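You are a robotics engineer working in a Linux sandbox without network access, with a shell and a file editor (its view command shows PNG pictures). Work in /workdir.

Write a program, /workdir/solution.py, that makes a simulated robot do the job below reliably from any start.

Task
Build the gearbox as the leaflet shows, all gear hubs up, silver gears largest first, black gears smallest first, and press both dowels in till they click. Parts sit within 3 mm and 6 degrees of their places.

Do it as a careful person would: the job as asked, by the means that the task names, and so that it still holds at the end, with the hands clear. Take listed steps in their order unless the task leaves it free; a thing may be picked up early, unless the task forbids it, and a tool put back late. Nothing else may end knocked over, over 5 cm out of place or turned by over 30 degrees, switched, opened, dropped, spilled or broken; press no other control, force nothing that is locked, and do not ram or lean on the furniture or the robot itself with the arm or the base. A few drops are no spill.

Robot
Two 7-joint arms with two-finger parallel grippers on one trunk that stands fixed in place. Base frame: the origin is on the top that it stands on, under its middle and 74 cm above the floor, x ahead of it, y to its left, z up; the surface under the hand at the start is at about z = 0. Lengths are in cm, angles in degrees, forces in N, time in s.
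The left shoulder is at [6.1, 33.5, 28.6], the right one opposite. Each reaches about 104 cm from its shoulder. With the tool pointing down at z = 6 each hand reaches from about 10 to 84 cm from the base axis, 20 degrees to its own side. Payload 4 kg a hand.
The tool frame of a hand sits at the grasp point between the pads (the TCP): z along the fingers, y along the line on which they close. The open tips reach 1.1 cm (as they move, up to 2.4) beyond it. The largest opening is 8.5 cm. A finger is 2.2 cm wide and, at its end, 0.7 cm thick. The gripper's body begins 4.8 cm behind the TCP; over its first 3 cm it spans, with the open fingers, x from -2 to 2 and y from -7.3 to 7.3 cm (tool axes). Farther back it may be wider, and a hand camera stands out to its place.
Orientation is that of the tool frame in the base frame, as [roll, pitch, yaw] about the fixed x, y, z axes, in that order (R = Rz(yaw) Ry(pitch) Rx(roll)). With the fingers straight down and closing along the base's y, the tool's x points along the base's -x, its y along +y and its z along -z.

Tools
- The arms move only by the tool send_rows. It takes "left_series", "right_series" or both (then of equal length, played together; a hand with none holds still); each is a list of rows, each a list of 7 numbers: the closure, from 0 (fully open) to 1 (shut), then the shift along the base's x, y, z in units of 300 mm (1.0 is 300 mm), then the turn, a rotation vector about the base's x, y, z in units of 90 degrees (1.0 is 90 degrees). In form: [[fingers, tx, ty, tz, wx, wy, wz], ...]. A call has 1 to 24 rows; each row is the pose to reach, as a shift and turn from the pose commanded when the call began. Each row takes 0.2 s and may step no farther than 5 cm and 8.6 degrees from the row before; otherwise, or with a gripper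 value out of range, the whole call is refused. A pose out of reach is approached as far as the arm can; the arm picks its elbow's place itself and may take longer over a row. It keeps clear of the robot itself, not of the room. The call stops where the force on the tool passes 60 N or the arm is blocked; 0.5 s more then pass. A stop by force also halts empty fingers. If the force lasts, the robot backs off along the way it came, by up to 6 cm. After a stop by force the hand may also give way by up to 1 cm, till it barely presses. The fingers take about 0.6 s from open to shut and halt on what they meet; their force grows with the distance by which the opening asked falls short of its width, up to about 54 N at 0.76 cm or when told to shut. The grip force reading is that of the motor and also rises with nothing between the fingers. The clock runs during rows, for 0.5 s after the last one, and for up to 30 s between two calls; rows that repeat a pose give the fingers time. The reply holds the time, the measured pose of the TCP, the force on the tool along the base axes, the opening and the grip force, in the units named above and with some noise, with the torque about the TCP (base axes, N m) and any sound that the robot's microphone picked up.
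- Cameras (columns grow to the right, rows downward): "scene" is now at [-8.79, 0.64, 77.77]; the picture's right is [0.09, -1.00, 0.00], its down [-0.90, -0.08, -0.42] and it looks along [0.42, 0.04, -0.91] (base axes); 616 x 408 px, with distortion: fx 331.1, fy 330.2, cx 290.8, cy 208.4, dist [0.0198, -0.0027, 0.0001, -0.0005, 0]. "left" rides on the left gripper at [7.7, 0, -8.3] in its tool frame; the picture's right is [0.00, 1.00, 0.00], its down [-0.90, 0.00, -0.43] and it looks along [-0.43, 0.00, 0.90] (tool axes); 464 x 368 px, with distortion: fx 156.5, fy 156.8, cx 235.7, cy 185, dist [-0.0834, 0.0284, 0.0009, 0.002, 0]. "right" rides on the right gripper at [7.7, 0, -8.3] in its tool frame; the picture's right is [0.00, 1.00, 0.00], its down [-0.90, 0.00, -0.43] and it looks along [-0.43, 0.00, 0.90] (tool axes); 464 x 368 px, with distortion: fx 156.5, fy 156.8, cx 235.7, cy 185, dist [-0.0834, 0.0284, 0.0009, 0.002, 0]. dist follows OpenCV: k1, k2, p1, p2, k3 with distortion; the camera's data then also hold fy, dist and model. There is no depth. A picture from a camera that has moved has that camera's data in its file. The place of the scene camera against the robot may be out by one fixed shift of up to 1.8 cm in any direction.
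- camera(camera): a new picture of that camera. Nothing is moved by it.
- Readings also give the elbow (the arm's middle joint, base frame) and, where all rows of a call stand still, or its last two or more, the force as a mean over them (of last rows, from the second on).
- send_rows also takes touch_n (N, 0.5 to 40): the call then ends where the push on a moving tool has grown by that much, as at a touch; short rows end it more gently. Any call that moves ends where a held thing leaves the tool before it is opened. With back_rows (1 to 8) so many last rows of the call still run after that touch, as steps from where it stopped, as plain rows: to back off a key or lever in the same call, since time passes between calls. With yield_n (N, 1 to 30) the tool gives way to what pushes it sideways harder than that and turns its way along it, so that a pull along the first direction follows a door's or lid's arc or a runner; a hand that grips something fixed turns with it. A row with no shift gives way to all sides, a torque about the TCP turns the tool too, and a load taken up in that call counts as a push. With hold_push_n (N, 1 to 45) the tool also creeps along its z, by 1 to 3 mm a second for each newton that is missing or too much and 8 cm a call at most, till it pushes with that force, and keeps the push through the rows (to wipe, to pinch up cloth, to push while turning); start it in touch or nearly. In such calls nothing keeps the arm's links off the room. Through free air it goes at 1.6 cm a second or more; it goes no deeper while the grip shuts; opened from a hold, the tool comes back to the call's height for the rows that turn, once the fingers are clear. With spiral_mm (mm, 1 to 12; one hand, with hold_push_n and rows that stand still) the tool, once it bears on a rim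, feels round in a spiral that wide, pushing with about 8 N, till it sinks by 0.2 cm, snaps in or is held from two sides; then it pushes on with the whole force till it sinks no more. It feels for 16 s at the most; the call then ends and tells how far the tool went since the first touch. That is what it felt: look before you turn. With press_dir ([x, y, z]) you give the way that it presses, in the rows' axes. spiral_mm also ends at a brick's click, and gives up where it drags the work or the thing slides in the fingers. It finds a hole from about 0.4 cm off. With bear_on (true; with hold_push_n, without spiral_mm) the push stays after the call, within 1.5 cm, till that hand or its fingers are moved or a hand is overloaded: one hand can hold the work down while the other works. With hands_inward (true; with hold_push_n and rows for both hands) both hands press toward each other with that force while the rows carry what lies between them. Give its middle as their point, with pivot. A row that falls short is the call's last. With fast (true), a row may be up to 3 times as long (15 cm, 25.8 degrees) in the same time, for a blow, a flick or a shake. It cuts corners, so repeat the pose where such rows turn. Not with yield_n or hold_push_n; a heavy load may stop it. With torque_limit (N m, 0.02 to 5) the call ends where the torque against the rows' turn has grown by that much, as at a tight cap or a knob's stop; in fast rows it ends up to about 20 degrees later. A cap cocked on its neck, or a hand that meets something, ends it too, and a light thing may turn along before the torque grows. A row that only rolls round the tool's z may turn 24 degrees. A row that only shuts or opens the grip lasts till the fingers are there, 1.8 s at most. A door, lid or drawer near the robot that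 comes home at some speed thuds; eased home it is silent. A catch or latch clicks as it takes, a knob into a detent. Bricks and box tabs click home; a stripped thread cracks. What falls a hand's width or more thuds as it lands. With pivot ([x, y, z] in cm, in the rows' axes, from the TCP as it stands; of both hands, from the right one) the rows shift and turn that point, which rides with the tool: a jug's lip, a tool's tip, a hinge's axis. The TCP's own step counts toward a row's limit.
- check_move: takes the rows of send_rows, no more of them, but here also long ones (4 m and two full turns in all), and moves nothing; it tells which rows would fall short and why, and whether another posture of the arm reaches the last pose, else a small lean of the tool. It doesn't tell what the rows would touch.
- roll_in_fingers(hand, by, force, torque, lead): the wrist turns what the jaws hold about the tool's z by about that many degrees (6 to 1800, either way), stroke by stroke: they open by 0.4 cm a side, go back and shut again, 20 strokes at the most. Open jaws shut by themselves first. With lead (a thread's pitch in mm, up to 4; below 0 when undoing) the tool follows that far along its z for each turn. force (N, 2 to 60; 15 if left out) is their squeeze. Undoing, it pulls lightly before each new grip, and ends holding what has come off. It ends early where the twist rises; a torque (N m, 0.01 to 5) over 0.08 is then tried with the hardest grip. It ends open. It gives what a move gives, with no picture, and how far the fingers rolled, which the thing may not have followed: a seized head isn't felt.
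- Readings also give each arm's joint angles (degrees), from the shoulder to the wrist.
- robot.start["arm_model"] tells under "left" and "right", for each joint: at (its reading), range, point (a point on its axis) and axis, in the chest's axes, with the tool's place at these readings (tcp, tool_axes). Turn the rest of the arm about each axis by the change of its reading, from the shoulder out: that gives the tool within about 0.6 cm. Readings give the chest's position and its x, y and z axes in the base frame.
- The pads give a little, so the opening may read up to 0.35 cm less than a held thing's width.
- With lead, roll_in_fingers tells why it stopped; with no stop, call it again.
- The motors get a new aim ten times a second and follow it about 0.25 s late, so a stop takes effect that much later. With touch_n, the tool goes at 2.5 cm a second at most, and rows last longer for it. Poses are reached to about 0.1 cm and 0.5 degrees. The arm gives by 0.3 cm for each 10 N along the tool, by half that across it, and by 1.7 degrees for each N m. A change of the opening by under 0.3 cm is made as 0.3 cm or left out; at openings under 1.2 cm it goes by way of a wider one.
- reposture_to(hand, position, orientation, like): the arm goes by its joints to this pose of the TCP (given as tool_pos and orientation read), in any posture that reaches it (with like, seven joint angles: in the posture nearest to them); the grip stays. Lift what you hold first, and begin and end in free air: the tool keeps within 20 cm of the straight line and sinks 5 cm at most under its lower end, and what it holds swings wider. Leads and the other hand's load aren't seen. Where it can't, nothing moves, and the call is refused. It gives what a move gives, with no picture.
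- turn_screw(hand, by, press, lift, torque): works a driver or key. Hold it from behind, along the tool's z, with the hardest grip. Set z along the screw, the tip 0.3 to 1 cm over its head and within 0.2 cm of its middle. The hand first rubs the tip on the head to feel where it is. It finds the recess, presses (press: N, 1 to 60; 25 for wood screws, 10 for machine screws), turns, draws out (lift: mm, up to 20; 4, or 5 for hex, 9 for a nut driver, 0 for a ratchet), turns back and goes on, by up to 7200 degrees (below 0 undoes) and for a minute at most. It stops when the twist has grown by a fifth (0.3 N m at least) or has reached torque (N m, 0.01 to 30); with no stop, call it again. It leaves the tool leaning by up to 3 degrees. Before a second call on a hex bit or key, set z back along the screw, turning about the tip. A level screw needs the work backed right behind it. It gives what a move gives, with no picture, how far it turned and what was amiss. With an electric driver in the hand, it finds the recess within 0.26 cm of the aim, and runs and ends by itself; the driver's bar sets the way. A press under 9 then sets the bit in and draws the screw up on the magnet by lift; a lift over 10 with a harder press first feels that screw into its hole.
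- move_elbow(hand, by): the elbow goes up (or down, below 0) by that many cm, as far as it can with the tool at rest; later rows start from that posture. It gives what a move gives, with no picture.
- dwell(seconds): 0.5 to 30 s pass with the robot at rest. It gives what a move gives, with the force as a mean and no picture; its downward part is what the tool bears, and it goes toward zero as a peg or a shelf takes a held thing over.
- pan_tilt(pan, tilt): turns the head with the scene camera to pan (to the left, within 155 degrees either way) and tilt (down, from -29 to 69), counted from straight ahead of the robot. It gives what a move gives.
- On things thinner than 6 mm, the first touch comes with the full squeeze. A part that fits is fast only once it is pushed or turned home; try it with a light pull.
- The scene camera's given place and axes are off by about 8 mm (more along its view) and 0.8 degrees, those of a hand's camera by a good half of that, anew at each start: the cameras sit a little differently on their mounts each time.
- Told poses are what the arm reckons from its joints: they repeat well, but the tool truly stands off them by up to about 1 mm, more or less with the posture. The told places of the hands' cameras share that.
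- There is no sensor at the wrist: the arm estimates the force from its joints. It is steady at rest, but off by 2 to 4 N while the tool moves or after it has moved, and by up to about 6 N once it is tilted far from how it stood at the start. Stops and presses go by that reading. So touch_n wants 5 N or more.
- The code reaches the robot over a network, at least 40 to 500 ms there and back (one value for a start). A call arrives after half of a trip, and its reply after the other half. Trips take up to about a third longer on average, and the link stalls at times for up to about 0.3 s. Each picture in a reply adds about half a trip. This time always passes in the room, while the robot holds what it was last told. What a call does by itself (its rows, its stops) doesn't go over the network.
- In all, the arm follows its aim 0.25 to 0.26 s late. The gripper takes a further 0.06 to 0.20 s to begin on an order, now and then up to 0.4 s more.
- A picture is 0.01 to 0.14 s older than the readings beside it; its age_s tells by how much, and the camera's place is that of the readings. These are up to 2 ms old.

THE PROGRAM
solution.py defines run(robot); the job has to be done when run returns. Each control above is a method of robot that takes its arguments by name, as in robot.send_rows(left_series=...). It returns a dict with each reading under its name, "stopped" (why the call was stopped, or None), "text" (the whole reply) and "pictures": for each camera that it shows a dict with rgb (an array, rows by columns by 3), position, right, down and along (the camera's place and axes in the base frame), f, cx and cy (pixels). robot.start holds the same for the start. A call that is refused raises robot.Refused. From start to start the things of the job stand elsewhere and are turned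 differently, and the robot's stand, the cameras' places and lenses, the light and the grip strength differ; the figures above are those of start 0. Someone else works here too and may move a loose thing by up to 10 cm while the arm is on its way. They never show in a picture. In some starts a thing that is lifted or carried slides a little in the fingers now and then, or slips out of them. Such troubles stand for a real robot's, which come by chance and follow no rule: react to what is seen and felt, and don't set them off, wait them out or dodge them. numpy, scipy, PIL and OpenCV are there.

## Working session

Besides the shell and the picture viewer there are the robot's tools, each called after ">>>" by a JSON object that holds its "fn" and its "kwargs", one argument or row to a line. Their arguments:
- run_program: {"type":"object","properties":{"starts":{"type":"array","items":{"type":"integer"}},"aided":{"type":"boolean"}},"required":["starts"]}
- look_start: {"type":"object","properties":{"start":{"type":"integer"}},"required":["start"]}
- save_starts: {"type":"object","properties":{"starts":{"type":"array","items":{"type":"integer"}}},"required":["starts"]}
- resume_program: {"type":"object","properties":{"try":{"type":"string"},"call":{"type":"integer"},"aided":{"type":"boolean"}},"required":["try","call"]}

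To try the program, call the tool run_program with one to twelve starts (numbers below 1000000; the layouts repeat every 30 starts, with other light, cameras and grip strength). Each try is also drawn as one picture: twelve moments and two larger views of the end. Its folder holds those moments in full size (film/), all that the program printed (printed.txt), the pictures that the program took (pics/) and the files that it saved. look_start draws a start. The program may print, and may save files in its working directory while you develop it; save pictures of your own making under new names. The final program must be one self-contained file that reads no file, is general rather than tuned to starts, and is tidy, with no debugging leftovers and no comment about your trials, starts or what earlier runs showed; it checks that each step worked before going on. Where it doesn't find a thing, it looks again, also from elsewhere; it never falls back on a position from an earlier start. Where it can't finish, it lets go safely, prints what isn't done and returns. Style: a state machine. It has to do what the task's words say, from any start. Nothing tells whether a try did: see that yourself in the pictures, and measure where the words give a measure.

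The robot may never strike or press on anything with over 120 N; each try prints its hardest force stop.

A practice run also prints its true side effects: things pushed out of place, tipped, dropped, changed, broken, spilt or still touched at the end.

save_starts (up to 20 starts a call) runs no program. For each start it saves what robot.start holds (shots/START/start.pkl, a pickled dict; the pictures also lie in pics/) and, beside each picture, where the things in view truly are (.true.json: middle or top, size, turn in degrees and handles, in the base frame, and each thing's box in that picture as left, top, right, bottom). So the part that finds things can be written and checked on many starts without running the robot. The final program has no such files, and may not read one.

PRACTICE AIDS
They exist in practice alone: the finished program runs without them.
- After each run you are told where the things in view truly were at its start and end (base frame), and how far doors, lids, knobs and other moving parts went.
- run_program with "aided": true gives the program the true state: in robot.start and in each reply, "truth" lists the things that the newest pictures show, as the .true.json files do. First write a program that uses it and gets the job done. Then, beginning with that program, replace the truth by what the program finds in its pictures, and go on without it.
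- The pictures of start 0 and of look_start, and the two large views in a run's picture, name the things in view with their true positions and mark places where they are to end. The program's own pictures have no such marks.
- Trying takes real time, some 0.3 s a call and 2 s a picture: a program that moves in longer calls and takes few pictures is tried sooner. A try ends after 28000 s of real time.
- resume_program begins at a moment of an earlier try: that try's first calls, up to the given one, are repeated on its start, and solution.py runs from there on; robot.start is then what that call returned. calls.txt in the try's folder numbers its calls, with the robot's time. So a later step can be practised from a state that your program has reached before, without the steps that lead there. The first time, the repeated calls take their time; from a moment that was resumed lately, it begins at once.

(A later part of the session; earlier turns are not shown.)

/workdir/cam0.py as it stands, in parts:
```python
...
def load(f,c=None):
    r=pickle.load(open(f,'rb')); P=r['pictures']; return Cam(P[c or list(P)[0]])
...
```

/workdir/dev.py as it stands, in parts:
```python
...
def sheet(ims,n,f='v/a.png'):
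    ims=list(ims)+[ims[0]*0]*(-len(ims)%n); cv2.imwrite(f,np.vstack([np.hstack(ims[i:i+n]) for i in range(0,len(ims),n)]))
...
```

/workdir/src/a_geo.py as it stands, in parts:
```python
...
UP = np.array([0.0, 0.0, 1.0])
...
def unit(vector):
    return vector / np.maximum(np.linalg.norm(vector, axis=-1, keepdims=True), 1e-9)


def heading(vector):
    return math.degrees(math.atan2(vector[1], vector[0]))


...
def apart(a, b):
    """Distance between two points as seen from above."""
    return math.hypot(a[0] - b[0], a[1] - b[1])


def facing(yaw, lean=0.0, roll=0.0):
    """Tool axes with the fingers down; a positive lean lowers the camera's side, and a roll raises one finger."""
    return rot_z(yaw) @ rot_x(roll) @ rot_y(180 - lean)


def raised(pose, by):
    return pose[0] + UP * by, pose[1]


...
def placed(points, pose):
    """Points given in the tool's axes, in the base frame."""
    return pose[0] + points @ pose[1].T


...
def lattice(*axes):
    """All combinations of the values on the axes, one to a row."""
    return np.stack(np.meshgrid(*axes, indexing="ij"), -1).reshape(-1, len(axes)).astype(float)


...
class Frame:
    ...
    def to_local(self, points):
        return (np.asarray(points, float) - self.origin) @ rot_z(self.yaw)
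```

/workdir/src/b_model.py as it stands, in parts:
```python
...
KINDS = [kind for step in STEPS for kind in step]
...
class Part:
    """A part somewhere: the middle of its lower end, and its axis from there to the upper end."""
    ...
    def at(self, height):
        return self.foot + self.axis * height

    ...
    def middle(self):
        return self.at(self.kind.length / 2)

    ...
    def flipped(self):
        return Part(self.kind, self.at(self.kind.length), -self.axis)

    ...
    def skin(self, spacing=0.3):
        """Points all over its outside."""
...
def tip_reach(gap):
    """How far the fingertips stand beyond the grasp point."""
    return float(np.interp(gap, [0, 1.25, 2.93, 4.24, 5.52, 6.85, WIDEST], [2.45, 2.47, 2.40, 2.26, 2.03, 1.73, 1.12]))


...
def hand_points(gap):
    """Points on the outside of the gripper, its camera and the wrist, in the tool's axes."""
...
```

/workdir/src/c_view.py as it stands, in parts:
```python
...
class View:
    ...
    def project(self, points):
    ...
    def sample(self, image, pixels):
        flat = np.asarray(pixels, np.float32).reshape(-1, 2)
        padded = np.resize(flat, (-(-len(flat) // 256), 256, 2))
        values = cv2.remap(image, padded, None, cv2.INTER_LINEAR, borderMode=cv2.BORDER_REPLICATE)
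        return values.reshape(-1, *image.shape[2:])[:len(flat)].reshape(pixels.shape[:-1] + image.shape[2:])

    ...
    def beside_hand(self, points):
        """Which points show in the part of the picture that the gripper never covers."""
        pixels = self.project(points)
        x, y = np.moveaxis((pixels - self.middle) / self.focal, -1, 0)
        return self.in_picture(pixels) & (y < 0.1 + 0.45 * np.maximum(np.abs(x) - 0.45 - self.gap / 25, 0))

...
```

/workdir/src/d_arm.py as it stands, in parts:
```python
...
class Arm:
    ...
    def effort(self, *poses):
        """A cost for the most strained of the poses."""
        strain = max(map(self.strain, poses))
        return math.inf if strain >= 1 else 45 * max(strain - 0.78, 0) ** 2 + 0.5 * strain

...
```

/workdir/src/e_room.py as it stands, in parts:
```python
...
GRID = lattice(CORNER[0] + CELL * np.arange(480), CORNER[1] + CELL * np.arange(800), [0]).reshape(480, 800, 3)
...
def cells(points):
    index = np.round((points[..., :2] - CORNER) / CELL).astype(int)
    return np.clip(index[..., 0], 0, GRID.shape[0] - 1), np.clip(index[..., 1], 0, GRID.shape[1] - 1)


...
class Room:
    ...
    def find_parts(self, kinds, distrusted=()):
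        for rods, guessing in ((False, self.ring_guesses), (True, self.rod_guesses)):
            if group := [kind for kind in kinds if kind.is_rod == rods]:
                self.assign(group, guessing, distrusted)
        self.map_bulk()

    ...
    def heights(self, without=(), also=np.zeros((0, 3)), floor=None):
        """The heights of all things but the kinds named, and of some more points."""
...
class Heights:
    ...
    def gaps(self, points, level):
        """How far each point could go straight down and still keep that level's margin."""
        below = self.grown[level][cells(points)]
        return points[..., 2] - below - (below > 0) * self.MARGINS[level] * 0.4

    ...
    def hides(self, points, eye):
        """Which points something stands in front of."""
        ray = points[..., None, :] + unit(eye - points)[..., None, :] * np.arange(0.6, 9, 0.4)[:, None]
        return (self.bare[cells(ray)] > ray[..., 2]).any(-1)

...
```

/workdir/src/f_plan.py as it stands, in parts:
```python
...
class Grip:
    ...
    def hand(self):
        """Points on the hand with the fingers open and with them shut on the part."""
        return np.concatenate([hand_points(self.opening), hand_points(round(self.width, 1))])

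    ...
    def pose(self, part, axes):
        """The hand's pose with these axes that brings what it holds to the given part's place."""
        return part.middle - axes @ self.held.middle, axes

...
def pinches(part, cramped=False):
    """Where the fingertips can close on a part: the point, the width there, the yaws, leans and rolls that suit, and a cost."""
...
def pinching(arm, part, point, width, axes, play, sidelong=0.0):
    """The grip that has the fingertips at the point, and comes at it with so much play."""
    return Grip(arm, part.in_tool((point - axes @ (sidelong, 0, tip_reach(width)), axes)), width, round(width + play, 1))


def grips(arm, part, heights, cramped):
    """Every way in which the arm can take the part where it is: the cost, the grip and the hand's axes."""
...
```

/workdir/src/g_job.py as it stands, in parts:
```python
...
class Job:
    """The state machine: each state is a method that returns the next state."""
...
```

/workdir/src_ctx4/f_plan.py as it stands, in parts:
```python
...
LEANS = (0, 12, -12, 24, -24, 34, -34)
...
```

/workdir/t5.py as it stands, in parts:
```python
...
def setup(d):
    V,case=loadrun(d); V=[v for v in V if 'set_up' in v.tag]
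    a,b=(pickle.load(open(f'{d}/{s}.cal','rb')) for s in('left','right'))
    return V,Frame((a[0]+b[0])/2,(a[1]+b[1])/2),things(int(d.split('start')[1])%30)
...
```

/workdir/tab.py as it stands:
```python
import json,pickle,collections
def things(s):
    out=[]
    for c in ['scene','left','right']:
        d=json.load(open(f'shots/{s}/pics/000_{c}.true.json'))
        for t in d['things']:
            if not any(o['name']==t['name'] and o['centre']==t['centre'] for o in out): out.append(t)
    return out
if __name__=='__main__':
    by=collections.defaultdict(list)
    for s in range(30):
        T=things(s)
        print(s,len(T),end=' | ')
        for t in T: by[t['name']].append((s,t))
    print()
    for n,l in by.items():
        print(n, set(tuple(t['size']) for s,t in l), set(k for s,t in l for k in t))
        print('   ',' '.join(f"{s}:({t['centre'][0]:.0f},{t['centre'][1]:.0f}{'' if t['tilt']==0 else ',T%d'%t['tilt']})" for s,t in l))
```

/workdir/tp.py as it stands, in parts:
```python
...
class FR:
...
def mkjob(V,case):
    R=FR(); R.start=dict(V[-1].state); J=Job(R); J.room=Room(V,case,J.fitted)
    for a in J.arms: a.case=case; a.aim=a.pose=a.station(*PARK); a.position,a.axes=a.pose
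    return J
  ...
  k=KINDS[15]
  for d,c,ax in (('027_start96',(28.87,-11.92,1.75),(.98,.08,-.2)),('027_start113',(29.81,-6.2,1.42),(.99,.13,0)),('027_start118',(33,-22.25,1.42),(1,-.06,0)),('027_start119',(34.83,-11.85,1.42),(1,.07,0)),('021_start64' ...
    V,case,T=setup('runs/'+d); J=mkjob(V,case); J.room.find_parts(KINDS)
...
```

```bash
cd /workdir; cat src/c_view.py src/d_arm.py
```

```text
# ---------------------------------------------------------------- pictures

MAT = np.array([0.27, 0.37, 0.29])      # the green mat's colour; every picture is balanced on it
MOUNT = np.array([7.7, 0, -8.3])        # about where a hand's camera rides, in the tool's axes


class View:
    """A hand camera's picture, with what is needed to look up points of the room in it."""

    def __init__(self, picture, pose, gap, correction):
        left, _, right = np.linalg.svd(np.array([picture["right"], picture["down"], picture["along"]], float).T)
        self.told = placed(MOUNT, pose), left @ right
        self.focal = np.array([picture["f"], picture["fy"]], float)
        self.middle = np.array([picture["cx"], picture["cy"]], float)
        self.dist = picture["dist"]
        self.pose, self.gap = pose, gap
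        self.rgb = cv2.GaussianBlur(np.asarray(picture["rgb"], np.float32) / 255, (0, 0), 0.6)
        self.grey = self.rgb.mean(2)
        green = (np.log(self.rgb + 0.03) @ (-1, 2, -1) > 0.27) & (self.grey > 0.12)
        mat = np.median(self.rgb[green], 0) if green.sum() > 500 else MAT
        self.colour = (self.rgb * MAT / mat).astype(np.float32)
        tone = np.log((self.colour + 0.03) / (MAT + 0.03)).astype(np.float32)
        shade = tone.mean(2) - cv2.blur(cv2.morphologyEx(tone.mean(2), cv2.MORPH_CLOSE, np.ones((21, 21))), (5, 5))
        self.oddness = np.maximum(np.linalg.norm(tone[..., 1:2] - tone[..., ::2], axis=-1) / 0.36, -1.5 * shade - 0.25)
        self.features = self.colour + 2 * (self.colour - self.colour.mean(2, keepdims=True))
        self.correct(correction)

    def correct(self, correction):
        """Moves the camera on its mount by a shift and a turn in its own axes."""
        position, axes = self.told
        self.position, self.axes = position + axes @ correction[:3], axes @ turn(correction[3:])

    def project(self, points):
        local = (np.asarray(points, float) - self.position) @ self.axes
        depth = np.maximum(local[..., 2], 1e-3)
        x, y = np.clip(local[..., 0] / depth, -3, 3), np.clip(local[..., 1] / depth, -3, 3)
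        k1, k2, p1, p2, k3 = self.dist
        r2 = x * x + y * y
        radial = 1 + r2 * (k1 + r2 * (k2 + r2 * k3))
        bent = np.stack([x * radial + 2 * p1 * x * y + p2 * (r2 + 2 * x * x),
                         y * radial + 2 * p2 * x * y + p1 * (r2 + 2 * y * y)], -1)
        return bent * self.focal + self.middle

    def sample(self, image, pixels):
        flat = np.asarray(pixels, np.float32).reshape(-1, 2)
        padded = np.resize(flat, (-(-len(flat) // 256), 256, 2))
        values = cv2.remap(image, padded, None, cv2.INTER_LINEAR, borderMode=cv2.BORDER_REPLICATE)
        return values.reshape(-1, *image.shape[2:])[:len(flat)].reshape(pixels.shape[:-1] + image.shape[2:])

    def in_picture(self, pixels):
        rows, columns = self.grey.shape
        return ((pixels > 3) & (pixels < (columns - 4, rows - 4))).all(-1)

    def beside_hand(self, points):
        """Which points show in the part of the picture that the gripper never covers."""
        pixels = self.project(points)
        x, y = np.moveaxis((pixels - self.middle) / self.focal, -1, 0)
        return self.in_picture(pixels) & (y < 0.1 + 0.45 * np.maximum(np.abs(x) - 0.45 - self.gap / 25, 0))

    def behind_hand(self, points):
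        """Which points the gripper hides, or are out of the picture."""
        position, axes = self.pose
        start, eye = (points - position) @ axes, (self.position - position) @ axes
        hidden = ~self.in_picture(self.project(points))
        for corners, half_width in hand_prisms(self.gap):
            sides = np.roll(corners, -1, 0) - corners
            normals = unit(np.c_[np.zeros(len(sides)), sides[:, 1], -sides[:, 0]])
            limits = (normals[:, 1:] * corners).sum(1)
            normals, limits = np.r_[normals, [[1, 0, 0], [-1, 0, 0]]], np.r_[limits, half_width, half_width] + 0.12
            room, rate = limits - start @ normals.T, (eye - start) @ normals.T
            crossing = room / np.where(np.abs(rate) < 1e-9, 1e-9, rate)
            enters, leaves = np.where(rate < 0, crossing, 0).max(-1), np.where(rate >= 0, crossing, 1).min(-1)
            hidden |= np.maximum(enters, 0) < np.minimum(leaves, 1)
        return hidden

    def cm_per_pixel(self, point):
        return float((point - self.position) @ self.axes[:, 2]) / self.focal[0]


def find_case(view):
    """The case's frame, from the bright rim and the dark rings of its seats, and how well they match."""
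    scale, reach = 4, 22
    ground = lattice(np.arange(-5, 75, 1 / scale), np.arange(-50, 50, 1 / scale), [RIM_Z]).reshape(80 * scale, -1, 3)
    image = np.log(view.sample(view.grey, view.project(ground)) + 0.05)
    ridges = np.clip(image - cv2.GaussianBlur(image, (0, 0), 2.5), -0.25, 0.25) * view.beside_hand(ground)
    best = (-1.0, None)
    for yaw in np.arange(-60, 60, 1.5):
        def cell(points):
            return np.round(((np.array(points) @ rot_z(yaw)[:2, :2].T)[..., ::-1] + reach) * scale * 16).astype(np.int32)
        drawing = np.zeros((2 * reach * scale,) * 2, np.uint8)
        cv2.polylines(drawing, [cell(RIM)], True, 255, 1, cv2.LINE_AA, 4)
        for middle, darker, brighter in MARKS:
            radius = brighter + 0.3 if brighter > darker else (brighter + darker) / 2
            cv2.circle(drawing, cell(middle[:2]).tolist(), round(radius * scale * 16), 255, 1, cv2.LINE_AA, 4)
        drawing = cv2.GaussianBlur(drawing.astype(np.float32), (0, 0), 0.8)
        drawing -= cv2.GaussianBlur(drawing, (0, 0), 2.5)
        match = cv2.matchTemplate(ridges.astype(np.float32), drawing / drawing.clip(0).sum(), cv2.TM_CCORR)
        _, score, _, (column, row) = cv2.minMaxLoc(match)
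        if score > best[0]:
            best = score, Frame(at_height(ground[row, column] + reach, 0), yaw)
    return best


def mark_contrast(view, mark, middles):
    """How clearly the picture shows this mark of the case at each of the middles."""
    _, darker, brighter = mark
    step = 0.8 * view.cm_per_pixel(middles[0])
    rings = np.stack([circle(r) for r in (darker - step, darker + step, brighter + step, max(brighter - step, 0))])
    grey = view.sample(view.grey, view.project(middles[:, None, None] + rings))
    rise = np.concatenate([grey[:, 0] - grey[:, 1], grey[:, 2] - grey[:, 3]], 1)
    return (rise / np.sqrt(np.abs(rise) + 0.02)).mean(1)


def sight_marks(view, case, reach=1.2):
    """Pairs of a mark's place on the case and its pixel, for the marks that the picture shows clearly."""
    marks = [mark for mark in MARKS if view.beside_hand(case.to_base(mark[0] + circle(mark[1]))).all()]
    shifts = lattice(*[np.arange(-reach, reach + 0.01, 0.1)] * 2, [0])
    total = sum(mark_contrast(view, mark, case.to_base(mark[0]) + shifts) for mark in marks)
    sights = []
    for mark in marks:
        middle = case.to_base(mark[0]) + shifts[np.argmax(total)]
        for step in (0.06, 0.012):
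            middles = middle + lattice(*[np.arange(-6, 7) * step] * 2, [0])
            contrast = mark_contrast(view, mark, middles)
            middle = middles[np.argmax(contrast)]
        if contrast.max() > 0.1:
            sights.append((mark[0], view.project(middle)))
    return sights


def calibrate(views, case, correction):
    """Fits the case's frame and the camera's true seat on its mount; also gives the typical miss in pixels."""
    sights = [(view, *map(np.array, zip(*found))) for view in views if len(found := sight_marks(view, case)) > 3]
    if len(sights) < 3:
        return case, correction, math.inf

    def misses(x):
        for view in views:
            view.correct(x[3:])
        frame = Frame(at_height(x, 0), x[2])
        return np.concatenate([(view.project(frame.to_base(places)) - pixels).ravel() for view, places, pixels in sights])

    x = least_squares(lambda x: np.r_[misses(x) / 0.4, x[3:] / 0.5], np.r_[case.origin[:2], case.yaw, correction],
                      loss="soft_l1").x
    return Frame(at_height(x, 0), x[2]), x[3:], float(np.median(np.abs(misses(x))))


def pattern_match(view, lines, is_edge, width):
    """How well a pattern (..., line, point, 3) lies on the picture: the colour changes across edges, and only there."""
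    pixels = view.project(lines)
    along = unit(np.gradient(pixels, axis=-2))
    step = width * np.stack([along[..., 1], -along[..., 0]], -1)
    change = (view.sample(view.features, pixels + step) - view.sample(view.features, pixels - step)).mean(-2)
    strength = np.linalg.norm(change, axis=-1)
    strength /= strength + 0.25
    clutter = np.maximum(strength[..., ~is_edge] - 0.12, 0).sum(-1) / max((~is_edge).sum(), 4)
    return strength[..., is_edge].mean(-1) - 1.2 * clutter


def fit(part, views, freedoms, hidden=None):
    """The part shifted and turned till its edges lie on those in the pictures, and how well they then match.

    Each freedom is a shift and a turn (six numbers): the most by which the part may be off in that way.
    """
    freedoms, score = np.array(freedoms, float), 0.0
    pixel = min(view.cm_per_pixel(part.middle) for view in views)
    lever = math.hypot(part.kind.length / 2, part.kind.radius)
    spans = (np.linalg.norm(freedoms[:, :3], axis=1) + np.radians(np.linalg.norm(freedoms[:, 3:], axis=1)) * lever) / pixel
    most = {1: 40, 2: 14, 3: 6}.get(len(freedoms), 2)
    while True:
        counts = np.clip(np.ceil(spans), 3 if most > 2 else 2, most)
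        moves = lattice(*[np.arange(-n, n + 1) / n for n in counts]) @ freedoms
        rotations, total, count = turn(moves[:, 3:]), 0, 0
        for view in views:
            lines, is_edge = part.pattern(view.position)
            showing = ~(view.behind_hand(lines) | (hidden is not None and hidden(lines, view.position))).any(1)
            lines, is_edge = lines[showing], is_edge[showing]
            if is_edge.any():
                moved = (lines - part.middle).reshape(-1, 3) @ rotations.transpose(0, 2, 1) + part.middle + moves[:, None, :3]
                width = max(1.0, 0.7 * (spans / counts).max())
                total += is_edge.sum() * pattern_match(view, moved.reshape(len(moves), *lines.shape), is_edge, width)
                count += is_edge.sum()
        if count < 5:
            return part, 0.0
        best = np.argmax(total)
        part, score = part.moved(moves[best, :3], rotations[best]), float(total[best] / count)
        if (spans / counts).max() < 0.2:
            return part, score
        shrink = np.minimum(1.3 / counts, 0.6)
        freedoms, spans = freedoms * shrink[:, None], spans * shrink


def slide(direction, by):
    return np.r_[np.array(direction) * by, 0, 0, 0]


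def swivel(axis, by):
    return np.r_[0, 0, 0, np.array(axis) * by]


def on_table(by):
    return [slide((1, 0, 0), by), slide((0, 1, 0), by)]


def out_of_place(part, view):
    """Whether the holding hand's picture shows the part clearly off the place where it should be."""
    closing = view.pose[1][:, 1]
    aside = np.cross(closing, unit(part.middle - view.position))
    swinging = part.kind.form == "shaft"
    near = fit(part, [view], [slide(aside, 0.2)] + [swivel(closing, 1)] * swinging)[1]
    far = fit(part, [view], [slide(aside, 1.2)] + [swivel(closing, 12)] * swinging)[1]
    return far > near + 0.03


def right_way_up(part, views, margin=0.0):
    """A gear as it is or turned over, whichever has its bore where slanting pictures show it."""
    def bore_match(way):
        matches = []
        for view in views:
            teeth = fit(replace(way, kind=replace(way.kind, bore=0)), [view], on_table(0.6))[0]
            lines, is_edge = replace(teeth, kind=way.kind).pattern(view.position)
            matches.append(pattern_match(view, lines[-8:], is_edge[-8:], 1.0))
        return np.mean(matches)

    if part.kind.form == "gear" and views and bore_match(part.flipped()) > bore_match(part) + margin:
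        return part.flipped()
    return part


def gauge(part, view):
    """A held shaft's true place, from the holding hand's picture while its foot touches the table."""
    closing = view.pose[1][:, 1]
    along = np.cross(UP, closing)
    return fit(part.moved(-UP * part.foot[2]), [view], [slide(along, 1.5), swivel(closing, 14)])[0]
# ---------------------------------------------------------------- arms

class Mishap(Exception):
    """A step did not go as planned."""


class Dropped(Mishap):
    """The part has left the fingers."""


class Arm:
    """One arm with its gripper and camera. A pose is a pair of the grasp point and the tool's axes."""

    def __init__(self, robot, side):
        self.robot, self.side = robot, side
        self.sign = 1 if side == "left" else -1
        self.shoulder = np.array([6.1, 33.4 * self.sign, 28.6])
        self.correction = np.zeros(6)
        self.other = self.case = None
        self.closure = 0.0
        self.loaded = False
        self.read(robot.start)
        self.aim = self.pose

    def read(self, reply):
        def value(name):
            return reply[f"{self.side}_{name}"]
        self.position = np.array(value("tool_pos"), float)
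        self.axes = Rotation.from_euler("xyz", value("orientation"), degrees=True).as_matrix()
        self.pose = self.position, self.axes
        self.force = np.array(value("ft_force"), float)
        self.gap = value("finger_gap")
        self.angles = value("joint angles")
        self.text = reply.get("text") or ""

    def look(self):
        return View(self.robot.camera(camera=self.side)["pictures"][self.side], self.pose, self.gap, self.correction)

    def joints(self, pose):
        """The joint angles for a pose with the elbow on top, or None where it is out of reach."""
        upper, fore = 42.1, 31.4
        wrist = pose[0] - 30.95 * pose[1][:, 2] - self.shoulder
        bend = (wrist @ wrist - upper ** 2 - fore ** 2) / (2 * upper * fore)
        if abs(bend) > 1:
            return None
        elbow = math.acos(bend)
        lift = (math.atan2(math.hypot(wrist[0], wrist[1]), wrist[2])
                - math.atan2(fore * math.sin(elbow), upper + fore * bend))
        hand = (rot_z(heading(wrist)) @ rot_y(math.degrees(lift + elbow))).T @ pose[1] @ rot_z(180)
        return np.array([-self.sign * heading(wrist), math.degrees(lift), 0, math.degrees(elbow),
                         self.sign * heading(hand[:, 2]), math.degrees(math.acos(np.clip(hand[2, 2], -1, 1))),
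                         self.sign * heading((-hand[2, 0], hand[2, 1]))])

    def strain(self, pose):
        """How near a pose is to the joints' ends or to the other shoulder: 0 at ease, 1 or more out of bounds."""
        angles = self.joints(pose)
        if angles is None:
            return math.inf
        room = min(apart(point, self.other.shoulder) for point in (pose[0], backed(pose, 25)[0]))
        return max(abs(angles[0]) / 150, abs(angles[3] - 84) / 57, abs(angles[4]) / 100, abs(angles[5] - 64) / 46,
                   abs(angles[6]) / 145, 20 / room)

    def effort(self, *poses):
        """A cost for the most strained of the poses."""
        strain = max(map(self.strain, poses))
        return math.inf if strain >= 1 else 45 * max(strain - 0.78, 0) ** 2 + 0.5 * strain

    def follow(self, path, hold=1, **options):
        """Goes through the poses; True where a touch or a search ended the move."""
        path = list(path) + [path[-1]] * hold
        while path:
            (position, axes), rows, last = self.aim, [], np.zeros(6)
            while path and len(rows) < 24 and np.linalg.norm(last[3:]) < 150:
                row = np.r_[path[0][0] - position, Rotation.from_matrix(path[0][1] @ axes.T).as_rotvec(degrees=True)]
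                steps = math.ceil(max(np.linalg.norm(row[:3] - last[:3]) / 4.5, np.linalg.norm(row[3:] - last[3:]) / 8.4))
                if steps > 1:
                    row = last + (row - last) / steps
                else:
                    path.pop(0)
                rows.append([self.closure, *map(float, row[:3] / 30), *map(float, row[3:] / 90)])
                last = row
            self.aim = position + last[:3], turn(last[3:]) @ axes
            if self.take_in(self.robot.send_rows(**{f"{self.side}_series": rows}, **options), feeling=bool(options)):
                return True
        return False

    def take_in(self, reply, feeling):
        """Reads the reply to a move, and raises what went wrong in it."""
        self.read(reply)
        stopped, short = reply["stopped"], "out of reach" in self.text
        if short or stopped and "row's line" not in self.text:
            self.other.read(reply)
            self.aim, self.other.aim = self.pose, self.other.pose
        if self.loaded and (self.gap < 0.5 or "left the tool" in self.text):
            self.loaded = False
            raise Dropped("it slipped out of the fingers")
        if short or stopped and (not feeling or "its limit" in stopped):
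            raise Mishap(f"the {self.side} arm stopped short: {stopped or 'out of reach'}")
        return bool(stopped)

    def go(self, pose, hold=1):
        self.follow([pose], hold)

    def shift(self, by, hold=1):
        self.go((self.aim[0] + by, self.aim[1]), hold)

    def rise_to(self, z):
        self.shift(UP * max(z - self.aim[0][2], 0))

    def settle(self, path):
        """Goes through poses to rest at the last one, in free air; a miss there means that the aim was misjudged."""
        self.follow(path, hold=3)
        if np.linalg.norm(self.position - self.aim[0]) > 0.17:
            self.aim = self.position, self.aim[1]
            self.follow(path[-1:], hold=3)

    def feel(self, goal, touch):
        """Goes straight to a position; True where a touch of that force ended the move."""
        start, axes = self.aim
        if not self.follow([(goal, axes)], hold=2, touch_n=touch):
            return False
        way = unit(goal - start)
        self.aim = start + way * ((self.position - start) @ way), axes
        return True

    def feel_down(self, z, touch):
        return self.feel(at_height(self.aim[0], z), touch)

    def feel_round(self):
        """Searches in a spiral till what it holds sinks in."""
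        self.follow([self.aim], hold=3, hold_push_n=10, spiral_mm=5, press_dir=[0, 0, -1])
        self.aim = self.pose

    def grip(self, gap):
        """Sets the opening; 0 is the hardest grip."""
        self.loaded = False
        self.closure = float(np.clip(1 - gap / WIDEST, 0, 1))
        self.go(self.aim, hold=2)

    def polar(self, pose):
        """A pose as its bearing and distance from the shoulder, its height, and the hand's turn, lean and roll there."""
        position, axes = pose
        bearing, yaw = heading(position - self.shoulder), heading((axes[1, 1], -axes[0, 1]))
        roll = math.degrees(math.asin(axes[2, 1]))
        along = rot_x(-roll) @ rot_z(-yaw) @ axes[:, 2]
        return np.array([bearing, apart(position, self.shoulder), position[2], wrap(yaw - bearing + 180),
                         heading((-along[2], along[0])), roll])

    def arc(self, start, end, bulge=0.0, fineness=1):
        """Poses from one to another that swing round the shoulder, so that the wrist never winds up."""
        a, b = self.polar(start), self.polar(end)
        d = b - a
        length = np.linalg.norm([math.radians(d[0]) * max(a[1], b[1]), abs(d[1]) + 2 * abs(bulge), d[2]])
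        shares = np.linspace(0, 1, fineness * math.ceil(max(1, length / 3.5, math.hypot(d[0] + d[3], d[4], d[5]) / 7.5)) + 1)
        steps = a + np.outer(shares, d) + np.outer(np.sin(np.pi * shares), (0, bulge, 0, 0, 0, 0))
        return [(at_height(self.shoulder + rot_z(bearing)[:, 0] * distance, z), facing(twist + bearing - 180, lean, roll))
                for bearing, distance, z, twist, lean, roll in steps]

    def reposture(self, pose):
        """Goes to a pose by the joints and puts the elbow on top."""
        orientation = Rotation.from_matrix(pose[1]).as_euler("xyz", degrees=True)
        self.read(self.robot.reposture_to(hand=self.side, position=pose[0].tolist(), orientation=orientation.tolist(),
                                          like=self.joints(pose).tolist()))
        self.aim = self.pose

    def raise_elbow(self):
        if abs(self.angles[2]) > 35:
            self.read(self.robot.move_elbow(hand=self.side, by=20))

    def station(self, x, y, z, yaw, lean=0):
        """A pose given for the left arm, mirrored for the right one."""
        return np.array([x, y * self.sign, z], float), facing(yaw * self.sign, lean)
```

```bash
cd /workdir; cat t5.py dev.py rec.py; cat > tp2.py <<'E'
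from tp import *
k=KINDS[15]
for d,c,ax in (('027_start113',(29.81,-6.2,1.42),(.99,.13,0)),('027_start118',(33,-22.25,1.42),(1,-.06,0)),('027_start119',(34.83,-11.85,1.42),(1,.07,0)),('021_start64',(45,-33,.6),None),('021_start70',(42,-5,.6),None)):
    V,case,T=setup('runs/'+d); J=mkjob(V,case); J.room.find_parts(KINDS)
    if ax is None: p=min(J.room.loose,key=lambda p:apart(p.middle,c)); p=replace(p,kind=k)
    else: ax=unit(np.array(ax,float)); p=Part(k,np.array(c)-ax*1.2,ax)
    J.room.loose=[p]; J.fitted+=KINDS[:15]; print(d,p.middle,p.axis,'case-local',case.to_local(p.middle), 'rack-local', J.room.rack.to_local(p.middle), J.room.rack.to_local(p.at(2.4))-J.room.rack.to_local(p.foot))
    h=J.room.heights(without=[k])
    for arm in J.arms:
        G=list(grips(arm,p,h,True)); print(arm.side,len(G),sum(g[0]<1e9 for g in G))
E
python tp2.py
```

```text
from dev import *
def setup(d):
    V,case=loadrun(d); V=[v for v in V if 'set_up' in v.tag]
    a,b=(pickle.load(open(f'{d}/{s}.cal','rb')) for s in('left','right'))
    return V,Frame((a[0]+b[0])/2,(a[1]+b[1])/2),things(int(d.split('start')[1])%30)
def report(room,T):
    out=[]; left=list(room.loose)
    for t in T:
        if not any(k.name==t['name'] for k in KINDS): continue
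        p=min((p for p in left if p.kind.name==t['name']),key=lambda p:np.linalg.norm(p.middle-t['centre']),default=None)
        if p and np.linalg.norm(p.middle-t['centre'])<.6:
            left.remove(p)
            if p.kind.form=='gear' and p.axis[2]<0: out.append('FLIPPED '+t['name'])
        else: out.append('MISS %s %s'%(t['name'],t['centre']))
    return out+['FALSE %s %s'%(p.kind.name,p.middle) for p in left]
if __name__=='__main__':
  for d in sys.argv[1:]:
    V,case,T=setup(d); t0=time.time(); room=Room(V,case,[]); room.find_parts(KINDS); t1=time.time()
    print(d[-7:],'%.0fs'%(t1-t0),report(room,T),flush=True)
import glob,pickle,time,sys,os
exec(''.join(open(f).read() for f in sorted(glob.glob('/workdir/src/[a-g]_*.py'))))
np.set_printoptions(precision=2,suppress=True,linewidth=200)
from tab import things
def loadv(f):
    r=pickle.load(open(f,'rb')); h=list(r['pictures'])[0]; S=r['state']
    pose=np.array(S[h+'_tool_pos']),Rotation.from_euler('xyz',S[h+'_orientation'],degrees=True).as_matrix(); v=View(r['pictures'][h],pose,S[h+'_finger_gap'],np.zeros(6)); v.side=h; v.tag=r.get('tag'); v.truth=r.get('truth'); v.file=f; v.state=S
    v.pose=np.array(S[h+'_tool_pos']),Rotation.from_euler('xyz',S[h+'_orientation'],degrees=True).as_matrix()
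    return v
def gam(im,g=.7): return np.ascontiguousarray((255*np.clip(im,0,1)**g).astype(np.uint8)[...,::-1])
def loadrun(d):
    V=[loadv(f) for f in sorted(glob.glob(d+'/p*.pkl'))]
    for v in V:
        o,y,c=pickle.load(open(f'{d}/{v.side}.cal','rb')); v.correct(c)
    return V,Frame(o,y)
def alltruth(V):
    T=[]
    for v in V:
        for t in v.truth or []:
            if not any(o['name']==t['name'] and apart(o['centre'],t['centre'])<.3 for o in T) and any(k.name==t['name'] for k in KINDS): T.append(t)
    return T
def crop(v,parts,c=None,size=56,z=3,draw=True):
    u=v.project(parts[0].middle if c is None else c); im=cv2.resize(cv2.getRectSubPix(gam(v.colour),(size,size),tuple(map(float,u))),None,fx=z,fy=z,interpolation=cv2.INTER_CUBIC)
    for p,col in zip(parts,((0,0,255),(255,255,0),(0,255,255))):
        if not draw: break
        e,ie=p.pattern(v.position); e=e[ie]; e=e[~v.behind_hand(e).any(1)]
        for q in ((v.project(e[:,::2])-u+(size-1)/2+.5)*z-.5).reshape(-1,2): cv2.circle(im,tuple(np.round(q).astype(int).tolist()),1,col,-1)
    return im
def sheet(ims,n,f='v/a.png'):
    ims=list(ims)+[ims[0]*0]*(-len(ims)%n); cv2.imwrite(f,np.vstack([np.hstack(ims[i:i+n]) for i in range(0,len(ims),n)]))
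def recal(d):
    V,case=loadrun(d)
    for side in('left','right'):
        W=[v for v in V if v.side==side and 'set_up' in v.tag]; o,y,c=pickle.load(open(f'{d}/{side}.cal','rb')); fr=Frame(o,y)
        for v in W: v.correct(c)
        for _ in range(2): fr,c,miss=calibrate(W,fr,c)
        pickle.dump((fr.origin,fr.yaw,c),open(f'{d}/{side}.cal','wb')); print(d[-7:],side,fr.origin[:2],'%.2f'%fr.yaw,c,'miss %.2f'%miss)


# ---- development recorder
import pickle as _pk, time as _time, sys as _sys
np.set_printoptions(precision=2,suppress=True,linewidth=200)
class _Rec:
    def __init__(s,r): s.r=r; s.start=r.start; s.Refused=r.Refused; s.n=0; s.calls=0; s.last=r.start; s.truth=[]; s.job=None
    def tag(s):
        f=_sys._getframe(); names=[]
        while f:
            if isinstance(f.f_locals.get('self'),Job) and f.f_code.co_name not in('run','<listcomp>','<genexpr>'): names.append(f.f_code.co_name)
            f=f.f_back
        return '.'.join(names[::-1])
    def __getattr__(s,name):
        f=getattr(s.r,name)
        def call(**kw):
            r=f(**kw); s.calls+=1; J=s.job; kn=J.kind.name if J and J.kind else ''
            if name=='camera':
                s.n+=1; T=r.get('truth'); s.truth=(T['things'] if isinstance(T,dict) else T) or []
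                ex={}
                if J:
                    ex=dict(kind=(J.kind.name,J.kind.place) if J.kind else None,fitted=[(k.name,k.place) for k in J.fitted],held=(J.grip.held.foot,J.grip.held.axis,J.grip.width) if J.grip else None,
                        loose=[(p.kind.name,p.kind.place,p.foot,p.axis) for p in J.room.loose] if J.room else [],call=s.calls)
                    for a in J.arms:
                        if a.case: _pk.dump((a.case.origin,a.case.yaw,a.correction),open(a.side+'.cal','wb'))
                _pk.dump(dict(pictures=r['pictures'],truth=s.truth,tag=s.tag(),ex=ex,state={k:v for k,v in s.last.items() if k not in('pictures','truth')}),open('p%03d.pkl'%s.n,'wb'))
                with open('moves.txt','a') as o: print(s.calls,'PIC',s.n,s.tag(),file=o)
            elif name!='check_move':
                s.last=r
                h=kw.get('hand') or ('left' if 'left_series' in kw else 'right')
                ex=[l[:150].replace(': the force on the tool changed by as much as was asked','').split('; the commanded')[0] for l in r['text'].split('\n') if not l.startswith(('stops so','left_','right_','chest','head','time','left joints','right joints'))]
                foot=''
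                if J and J.grip and J.grip.arm.loaded and J.grip.arm.side==h:
                    foot='foot %.2f'%J.grip.held.in_base((np.array(r[h+'_tool_pos']),Rotation.from_euler('xyz',r[h+'_orientation'],degrees=True).as_matrix())).foot[2]
                with open('moves.txt','a') as o: print(s.calls,r['time'],s.tag(),'['+kn+']',h[0],name[:4],{k:v for k,v in kw.items() if k in('touch_n','hold_push_n','spiral_mm')} or '',r[h+'_tool_pos'],[round(x) for x in r[h+'_orientation']],'F',r[h+'_ft_force'],'gap',r[h+'_finger_gap'],foot,'j',[round(x) for x in r[h+'_joint angles']],ex or '',file=o)
            return r
        return call
def run(robot):
    R=_Rec(robot); R.job=J=Job(R)
    try: J.run()
    finally:
        for a in J.arms:
            if a.case: _pk.dump((a.case.origin,a.case.yaw,a.correction),open(a.side+'.cal','wb'))
        print('time',R.last['time'],'calls',R.calls,'pics',R.n,'cpu %.0f'%_time.process_time())
027_start113 [29.81 -6.2   1.42] [0.99 0.13 0.  ] case-local [ 1.31 -8.39  1.42] rack-local [15.21 -3.03  1.42] [-1.   -2.18  0.  ]
left 0 0
right 0 0
027_start118 [ 33.   -22.25   1.42] [ 1.   -0.06  0.  ] case-local [-0.48 -9.42  1.42] rack-local [14.46 13.61  1.42] [ 0.52 -2.34  0.  ]
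left 0 0
right 0 0
027_start119 [ 34.83 -11.85   1.42] [1.   0.07 0.  ] case-local [ 1.3  -9.07  1.42] rack-local [15.02  4.75  1.42] [ 0.08 -2.4   0.  ]
left 0 0
right 0 0
021_start64 [ 45.04 -33.02   0.6 ] [0.33 0.94 0.  ] case-local [ 11.57 -20.23   0.6 ] rack-local [ 8.25 -3.52  0.6 ] [ 2.21 -0.95  0.  ]
left 0 0
right 0 0
021_start70 [42.25 -4.86  0.6 ] [0.87 0.5  0.  ] case-local [13.75 -2.05  0.6 ] rack-local [11.76  1.47  0.6 ] [ 1.34 -1.99  0.  ]
left 0 0
right 0 0
```

```bash
cd /workdir; cat > tp2.py <<'E'
from tp import *
k=KINDS[15]; ims=[]
for d,c,ax in (('027_start113',(29.81,-6.2,1.42),(.99,.13,0)),('027_start118',(33,-22.25,1.42),(1,-.06,0)),('027_start119',(34.83,-11.85,1.42),(1,.07,0)),('021_start64',(45,-33,.6),None),('021_start70',(42,-5,.6),None)):
    V,case,T=setup('runs/'+d); J=mkjob(V,case); J.room.find_parts(KINDS)
    if ax is None: p=min(J.room.loose,key=lambda p:apart(p.middle,c)); p=replace(p,kind=k)
    else: ax=unit(np.array(ax,float)); p=Part(k,np.array(c)-ax*1.2,ax)
    J.room.loose=[p]; J.fitted+=KINDS[:15]; print(d)
    h=J.room.heights(without=[k]); R=[]
    for point,width,angles,cost in pinches(p,True):
        for yaw,lean,roll in lattice(*angles):
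            axes=facing(yaw,lean,roll); sl=float(np.clip(lean/40,-.5,.5)); arm=J.arms[1]
            g=pinching(arm,p,point+(axes[:,2]+UP)*.48*(roll!=0)*(1,1,0),width,axes,.7,sl); pose=g.pose(p,axes); hand=placed(g.hand,pose); gp=h.gaps(hand,0)
            R.append((-gp.min(),width,yaw,lean,roll,g.hand[gp.argmin()],[a.effort(pose,raised(pose,6)) for a in J.arms],hand))
    R.sort(key=lambda r:r[0])
    for r in R[:3]: print('  %.2f w %.1f yaw %.0f lean %.0f roll %.0f'%r[:5],r[5],r[6])
    i,j=cells(p.middle); H=J.room.heights().bare[i-30:i+31,j-30:j+31]; im=cv2.applyColorMap(cv2.resize((np.clip(H/7,0,1)*255).astype(np.uint8),None,fx=5,fy=5,interpolation=cv2.INTER_NEAREST),cv2.COLORMAP_JET)[::-1,::-1].copy()
    v=min((v for v in V if v.beside_hand(p.middle) and not h.hides(p.middle,v.position)),key=lambda v:apart(v.position,p.middle))
    G=GRID[i-30:i+31,j-30:j+31]; G=cv2.resize(G,(305,305))+UP*p.middle[2]; top=gam(v.sample(v.colour,v.project(G)))[::-1,::-1]
    ims.append(np.vstack([im,top]))
sheet(ims,5)
E
python tp2.py
```

```text
027_start113
  3.67 w 2.4 yaw -83 lean -34 roll 0 [ 0.55 -1.9   2.42] [inf, inf]
  3.67 w 2.4 yaw 97 lean 34 roll 0 [-0.55  1.9   2.42] [0.3532012549865242, inf]
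  3.83 w 2.4 yaw -83 lean -24 roll 0 [ 0.55 -1.9   2.42] [inf, inf]
027_start118
  3.67 w 2.4 yaw 267 lean -34 roll 0 [ 0.55 -1.9   2.42] [inf, inf]
  3.67 w 2.4 yaw 87 lean 34 roll 0 [-0.55  1.9   2.42] [inf, np.float64(2.4487381620446813)]
  3.83 w 1.2 yaw 177 lean 12 roll -30 [ 1.1  -1.3   2.47] [inf, np.float64(0.40704911543905703)]
027_start119
  0.36 w 2.4 yaw 94 lean 0 roll 0 [-1.9   1.3  -1.48] [0.2809625140615956, np.float64(1.1584319325662655)]
  1.37 w 2.4 yaw -86 lean 0 roll 0 [ 9.6 -1.5 -8.1] [inf, np.float64(1.1584319325662655)]
  1.86 w 2.4 yaw 94 lean -12 roll 0 [-1.1  2.5 -0.2] [np.float64(0.400879524243806), np.float64(2.562583931123146)]
021_start64
  2.17 w 2.4 yaw -19 lean -34 roll 0 [ 0.   -2.25  2.38] [inf, inf]
  2.17 w 2.4 yaw 161 lean 34 roll 0 [0.   2.25 2.38] [inf, np.float64(0.20468707274601017)]
  2.24 w 2.4 yaw 161 lean 24 roll 0 [0.   2.25 2.38] [inf, 0.12843691213423433]
021_start70
  1.89 w 2.4 yaw 120 lean -34 roll 0 [0.55 1.9  2.42] [inf, np.float64(2.4742998997414594)]
  1.89 w 2.4 yaw -60 lean 34 roll 0 [-0.55 -1.9   2.42] [inf, 0.2651797871561013]
  2.05 w 2.4 yaw 120 lean -24 roll 0 [0.55 1.2  2.42] [inf, np.float64(1.5706235088499678)]
```

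View /workdir/v/a.png

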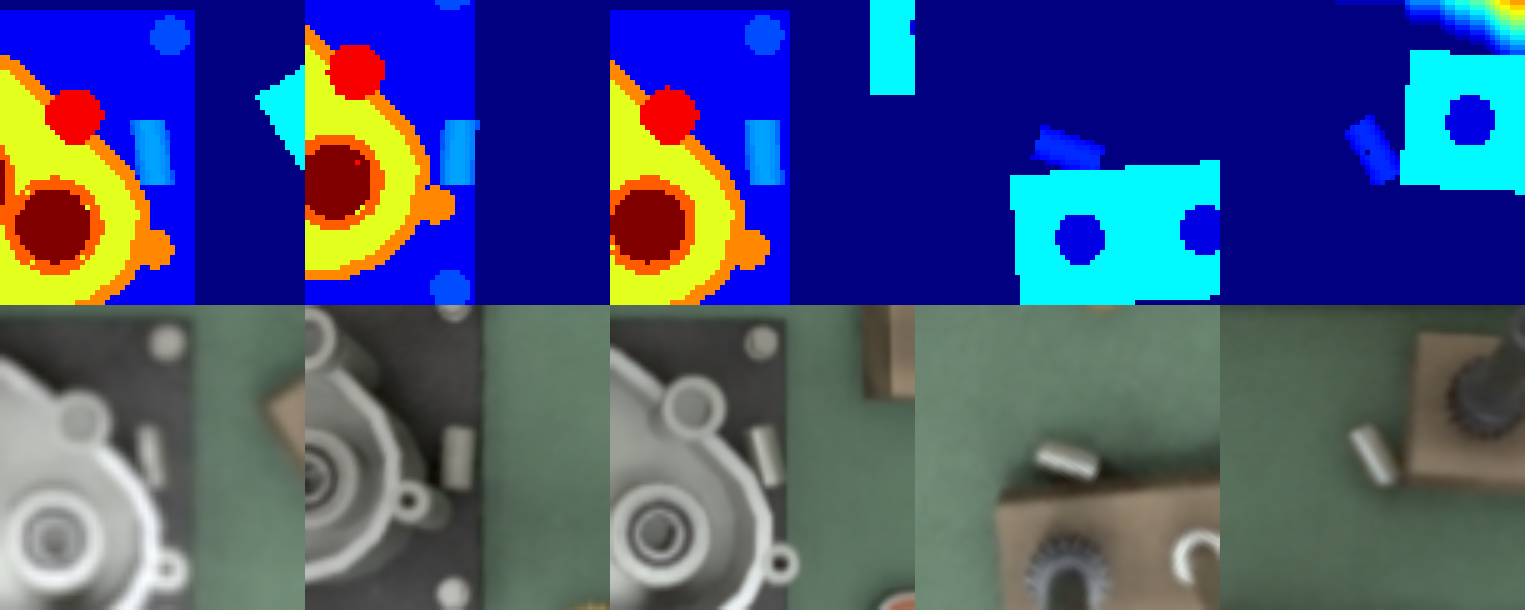

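```bash
cd /workdir; cat > tp3.py <<'E'
from tp import *
k=KINDS[15]; CASES=[]
if not os.path.exists('cases.pk'):
  for d,c,ax in (('027_start96',(28.87,-11.92,1.75),(.98,.08,-.2)),('027_start113',(29.81,-6.2,1.42),(.99,.13,0)),('027_start118',(33,-22.25,1.42),(1,-.06,0)),('027_start119',(34.83,-11.85,1.42),(1,.07,0)),('021_start64',(45,-33,.6),None),('021_start70',(42,-5,.6),None)):
    V,case,T=setup('runs/'+d); J=mkjob(V,case); J.room.find_parts(KINDS)
    if ax is None: p=min(J.room.loose,key=lambda p:apart(p.middle,c)); p=replace(p,kind=k)
    else: ax=unit(np.array(ax,float)); p=Part(k,np.array(c)-ax*1.2,ax)
    J.room.loose=[p]; J.fitted+=KINDS[:15]; CASES.append((d,p.foot,p.axis,J.room.heights(without=[k]).bare,dict(V[-1].state)))
  pickle.dump(CASES,open('cases.pk','wb'))
CASES=pickle.load(open('cases.pk','rb'))
for d,foot,axis,H,S in CASES:
    p=Part(k,foot,axis); R=FR(); R.start=S; J=Job(R); skin=p.skin(.12)
    i,j=cells(p.middle); lev=np.arange(0.2,9,.2); W=60
    sub=cv2.resize(H[i-W:i+W+1,j-W:j+W+1],None,fx=4,fy=4,interpolation=cv2.INTER_NEAREST); o=GRID[i-W,j-W,:2]-.1
    D=np.array([(cv2.distanceTransform((sub<z).astype(np.uint8),cv2.DIST_L2,5)-cv2.distanceTransform((sub>=z).astype(np.uint8),cv2.DIST_L2,5))*.05 for z in lev]).clip(-5,5)
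    def clear(pts):
        ij=((pts[:,:2]-o)/.05).astype(int).clip(0,sub.shape[0]-1); return D[np.clip(np.round(pts[:,2]/.2).astype(int)-1,0,len(lev)-1),ij[:,0],ij[:,1]].min()
    out=[]
    for mode,way in [(m,w) for m in 'se' for w in (p,p.flipped())]:
      for off in ((1.2,0.05,-0.5) if mode=='s' else (0,.5,.85)):
        for dl,lean,roll,half in lattice((0,12,-12,24,-24),LEANS,ROLLS if mode=='s' else (0,10,-10),(0,180)):
            axes=facing(heading(way.axis)+dl+half+90*(mode=='e'),lean,roll)
            c=way.at(off) if mode=='s' else way.middle+off*unit(np.cross(UP,way.axis))
            w=1.2 if mode=='s' else 2.4
            pos=c-axes[:,2]*(tip_reach(w)-0.33); loc=(skin-pos)@axes; inside=loc[np.abs(loc[:,0])<1.25]
            pos=pos+axes[:,1]*(inside[:,1].max()+inside[:,1].min())/2; g=round(np.ptp(inside[:,1])+0.4,1)
            if min(a.effort((pos,axes)) for a in J.arms)==math.inf: continue
            pts=placed(hand_points(g),(pos,axes)); low=pts[:,2].min()-(p.skin()[:,2].min())
            up=max(0,.1-low); out.append((clear(pts+UP*up),mode,off,dl,lean,roll,g,up))
    out=[o_ for o_ in out if o_[-1]<.45]; out.sort(key=lambda o:-o[0]); print(d)
    for m,off in(('s',1.2),('s',.05),('s',-.5),('e',0),('e',.5),('e',.85)):
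        b=[o_ for o_ in out if o_[1:3]==(m,off)]; b0=[o_ for o_ in b if o_[3]==0]
        print('   %.2f %s %.2f d %.0f lean %.0f roll %.0f g %.1f up %.2f'%b[0], '| d=0: %.2f'%b0[0][0])
E
python tp3.py
```

```text
027_start96
   0.07 s 1.20 d 24 lean 12 roll 20 g 2.5 up 0.43 | d=0: -0.18
   0.99 s 0.05 d 24 lean 0 roll 30 g 2.2 up 0.39 | d=0: 0.55
   1.45 s -0.50 d 24 lean 12 roll 10 g 2.0 up 0.00 | d=0: 0.89
   -0.43 e 0.00 d -24 lean 0 roll 0 g 3.1 up 0.00 | d=0: -0.64
   -0.10 e 0.50 d -24 lean 0 roll 0 g 3.1 up 0.00 | d=0: -0.60
   0.25 e 0.85 d -24 lean 0 roll 0 g 3.1 up 0.00 | d=0: -0.42
027_start113
   -0.78 s 1.20 d -24 lean 34 roll 0 g 2.5 up 0.36 | d=0: -0.98
   -0.10 s 0.05 d -24 lean 12 roll -10 g 2.2 up 0.39 | d=0: -0.33
   0.05 s -0.50 d -12 lean 0 roll 20 g 1.7 up 0.40 | d=0: -0.15
   -0.10 e 0.00 d 24 lean 34 roll 0 g 3.1 up 0.37 | d=0: -0.65
   0.20 e 0.50 d 12 lean 34 roll 0 g 3.0 up 0.38 | d=0: -0.25
   0.52 e 0.85 d 12 lean 34 roll 0 g 3.0 up 0.38 | d=0: 0.15
027_start118
   -0.78 s 1.20 d 12 lean 0 roll 20 g 2.0 up 0.38 | d=0: -0.82
   0.05 s 0.05 d -24 lean 34 roll 0 g 2.3 up 0.37 | d=0: -0.33
   0.35 s -0.50 d -24 lean 34 roll 0 g 2.1 up 0.38 | d=0: -0.10
   -0.21 e 0.00 d 24 lean 34 roll 0 g 3.1 up 0.37 | d=0: -0.55
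   0.16 e 0.50 d 24 lean 34 roll 0 g 3.1 up 0.37 | d=0: -0.51
   0.48 e 0.85 d 24 lean 34 roll 0 g 3.1 up 0.37 | d=0: -0.25
027_start119
   -0.26 s 1.20 d -24 lean 34 roll 0 g 2.5 up 0.36 | d=0: -0.47
   0.50 s 0.05 d -24 lean 12 roll -10 g 2.2 up 0.39 | d=0: 0.18
   0.70 s -0.50 d -12 lean 0 roll 20 g 1.7 up 0.40 | d=0: 0.50
   0.55 e 0.00 d 24 lean 34 roll 0 g 3.1 up 0.37 | d=0: -0.20
   0.96 e 0.50 d 24 lean 34 roll 0 g 3.1 up 0.37 | d=0: 0.35
   1.23 e 0.85 d 24 lean 12 roll -10 g 3.1 up 0.35 | d=0: 0.67
021_start64
   -0.86 s 1.20 d -12 lean 0 roll 20 g 2.0 up 0.38 | d=0: -0.90
   -0.65 s 0.05 d -24 lean 0 roll 20 g 2.1 up 0.29 | d=0: -0.82
   -0.30 s -0.50 d -24 lean 0 roll 30 g 1.9 up 0.42 | d=0: -0.65
   -0.35 e 0.00 d 24 lean 0 roll 0 g 3.1 up 0.00 | d=0: -1.00
   0.14 e 0.50 d 24 lean 0 roll -10 g 3.1 up 0.16 | d=0: -0.55
   0.45 e 0.85 d 24 lean 0 roll 0 g 3.1 up 0.00 | d=0: -0.25
021_start70
   -0.80 s 1.20 d 12 lean 12 roll -10 g 2.1 up 0.33 | d=0: -0.92
   -0.15 s 0.05 d 24 lean 12 roll 10 g 2.2 up 0.39 | d=0: -0.35
   0.30 s -0.50 d 24 lean 12 roll 10 g 1.9 up 0.39 | d=0: -0.10
   0.10 e 0.00 d -24 lean 0 roll 0 g 3.1 up 0.00 | d=0: -0.65
   0.33 e 0.50 d -24 lean 34 roll 0 g 3.1 up 0.37 | d=0: -0.20
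   0.64 e 0.85 d -24 lean 0 roll 0 g 3.1 up 0.00 | d=0: 0.15
```

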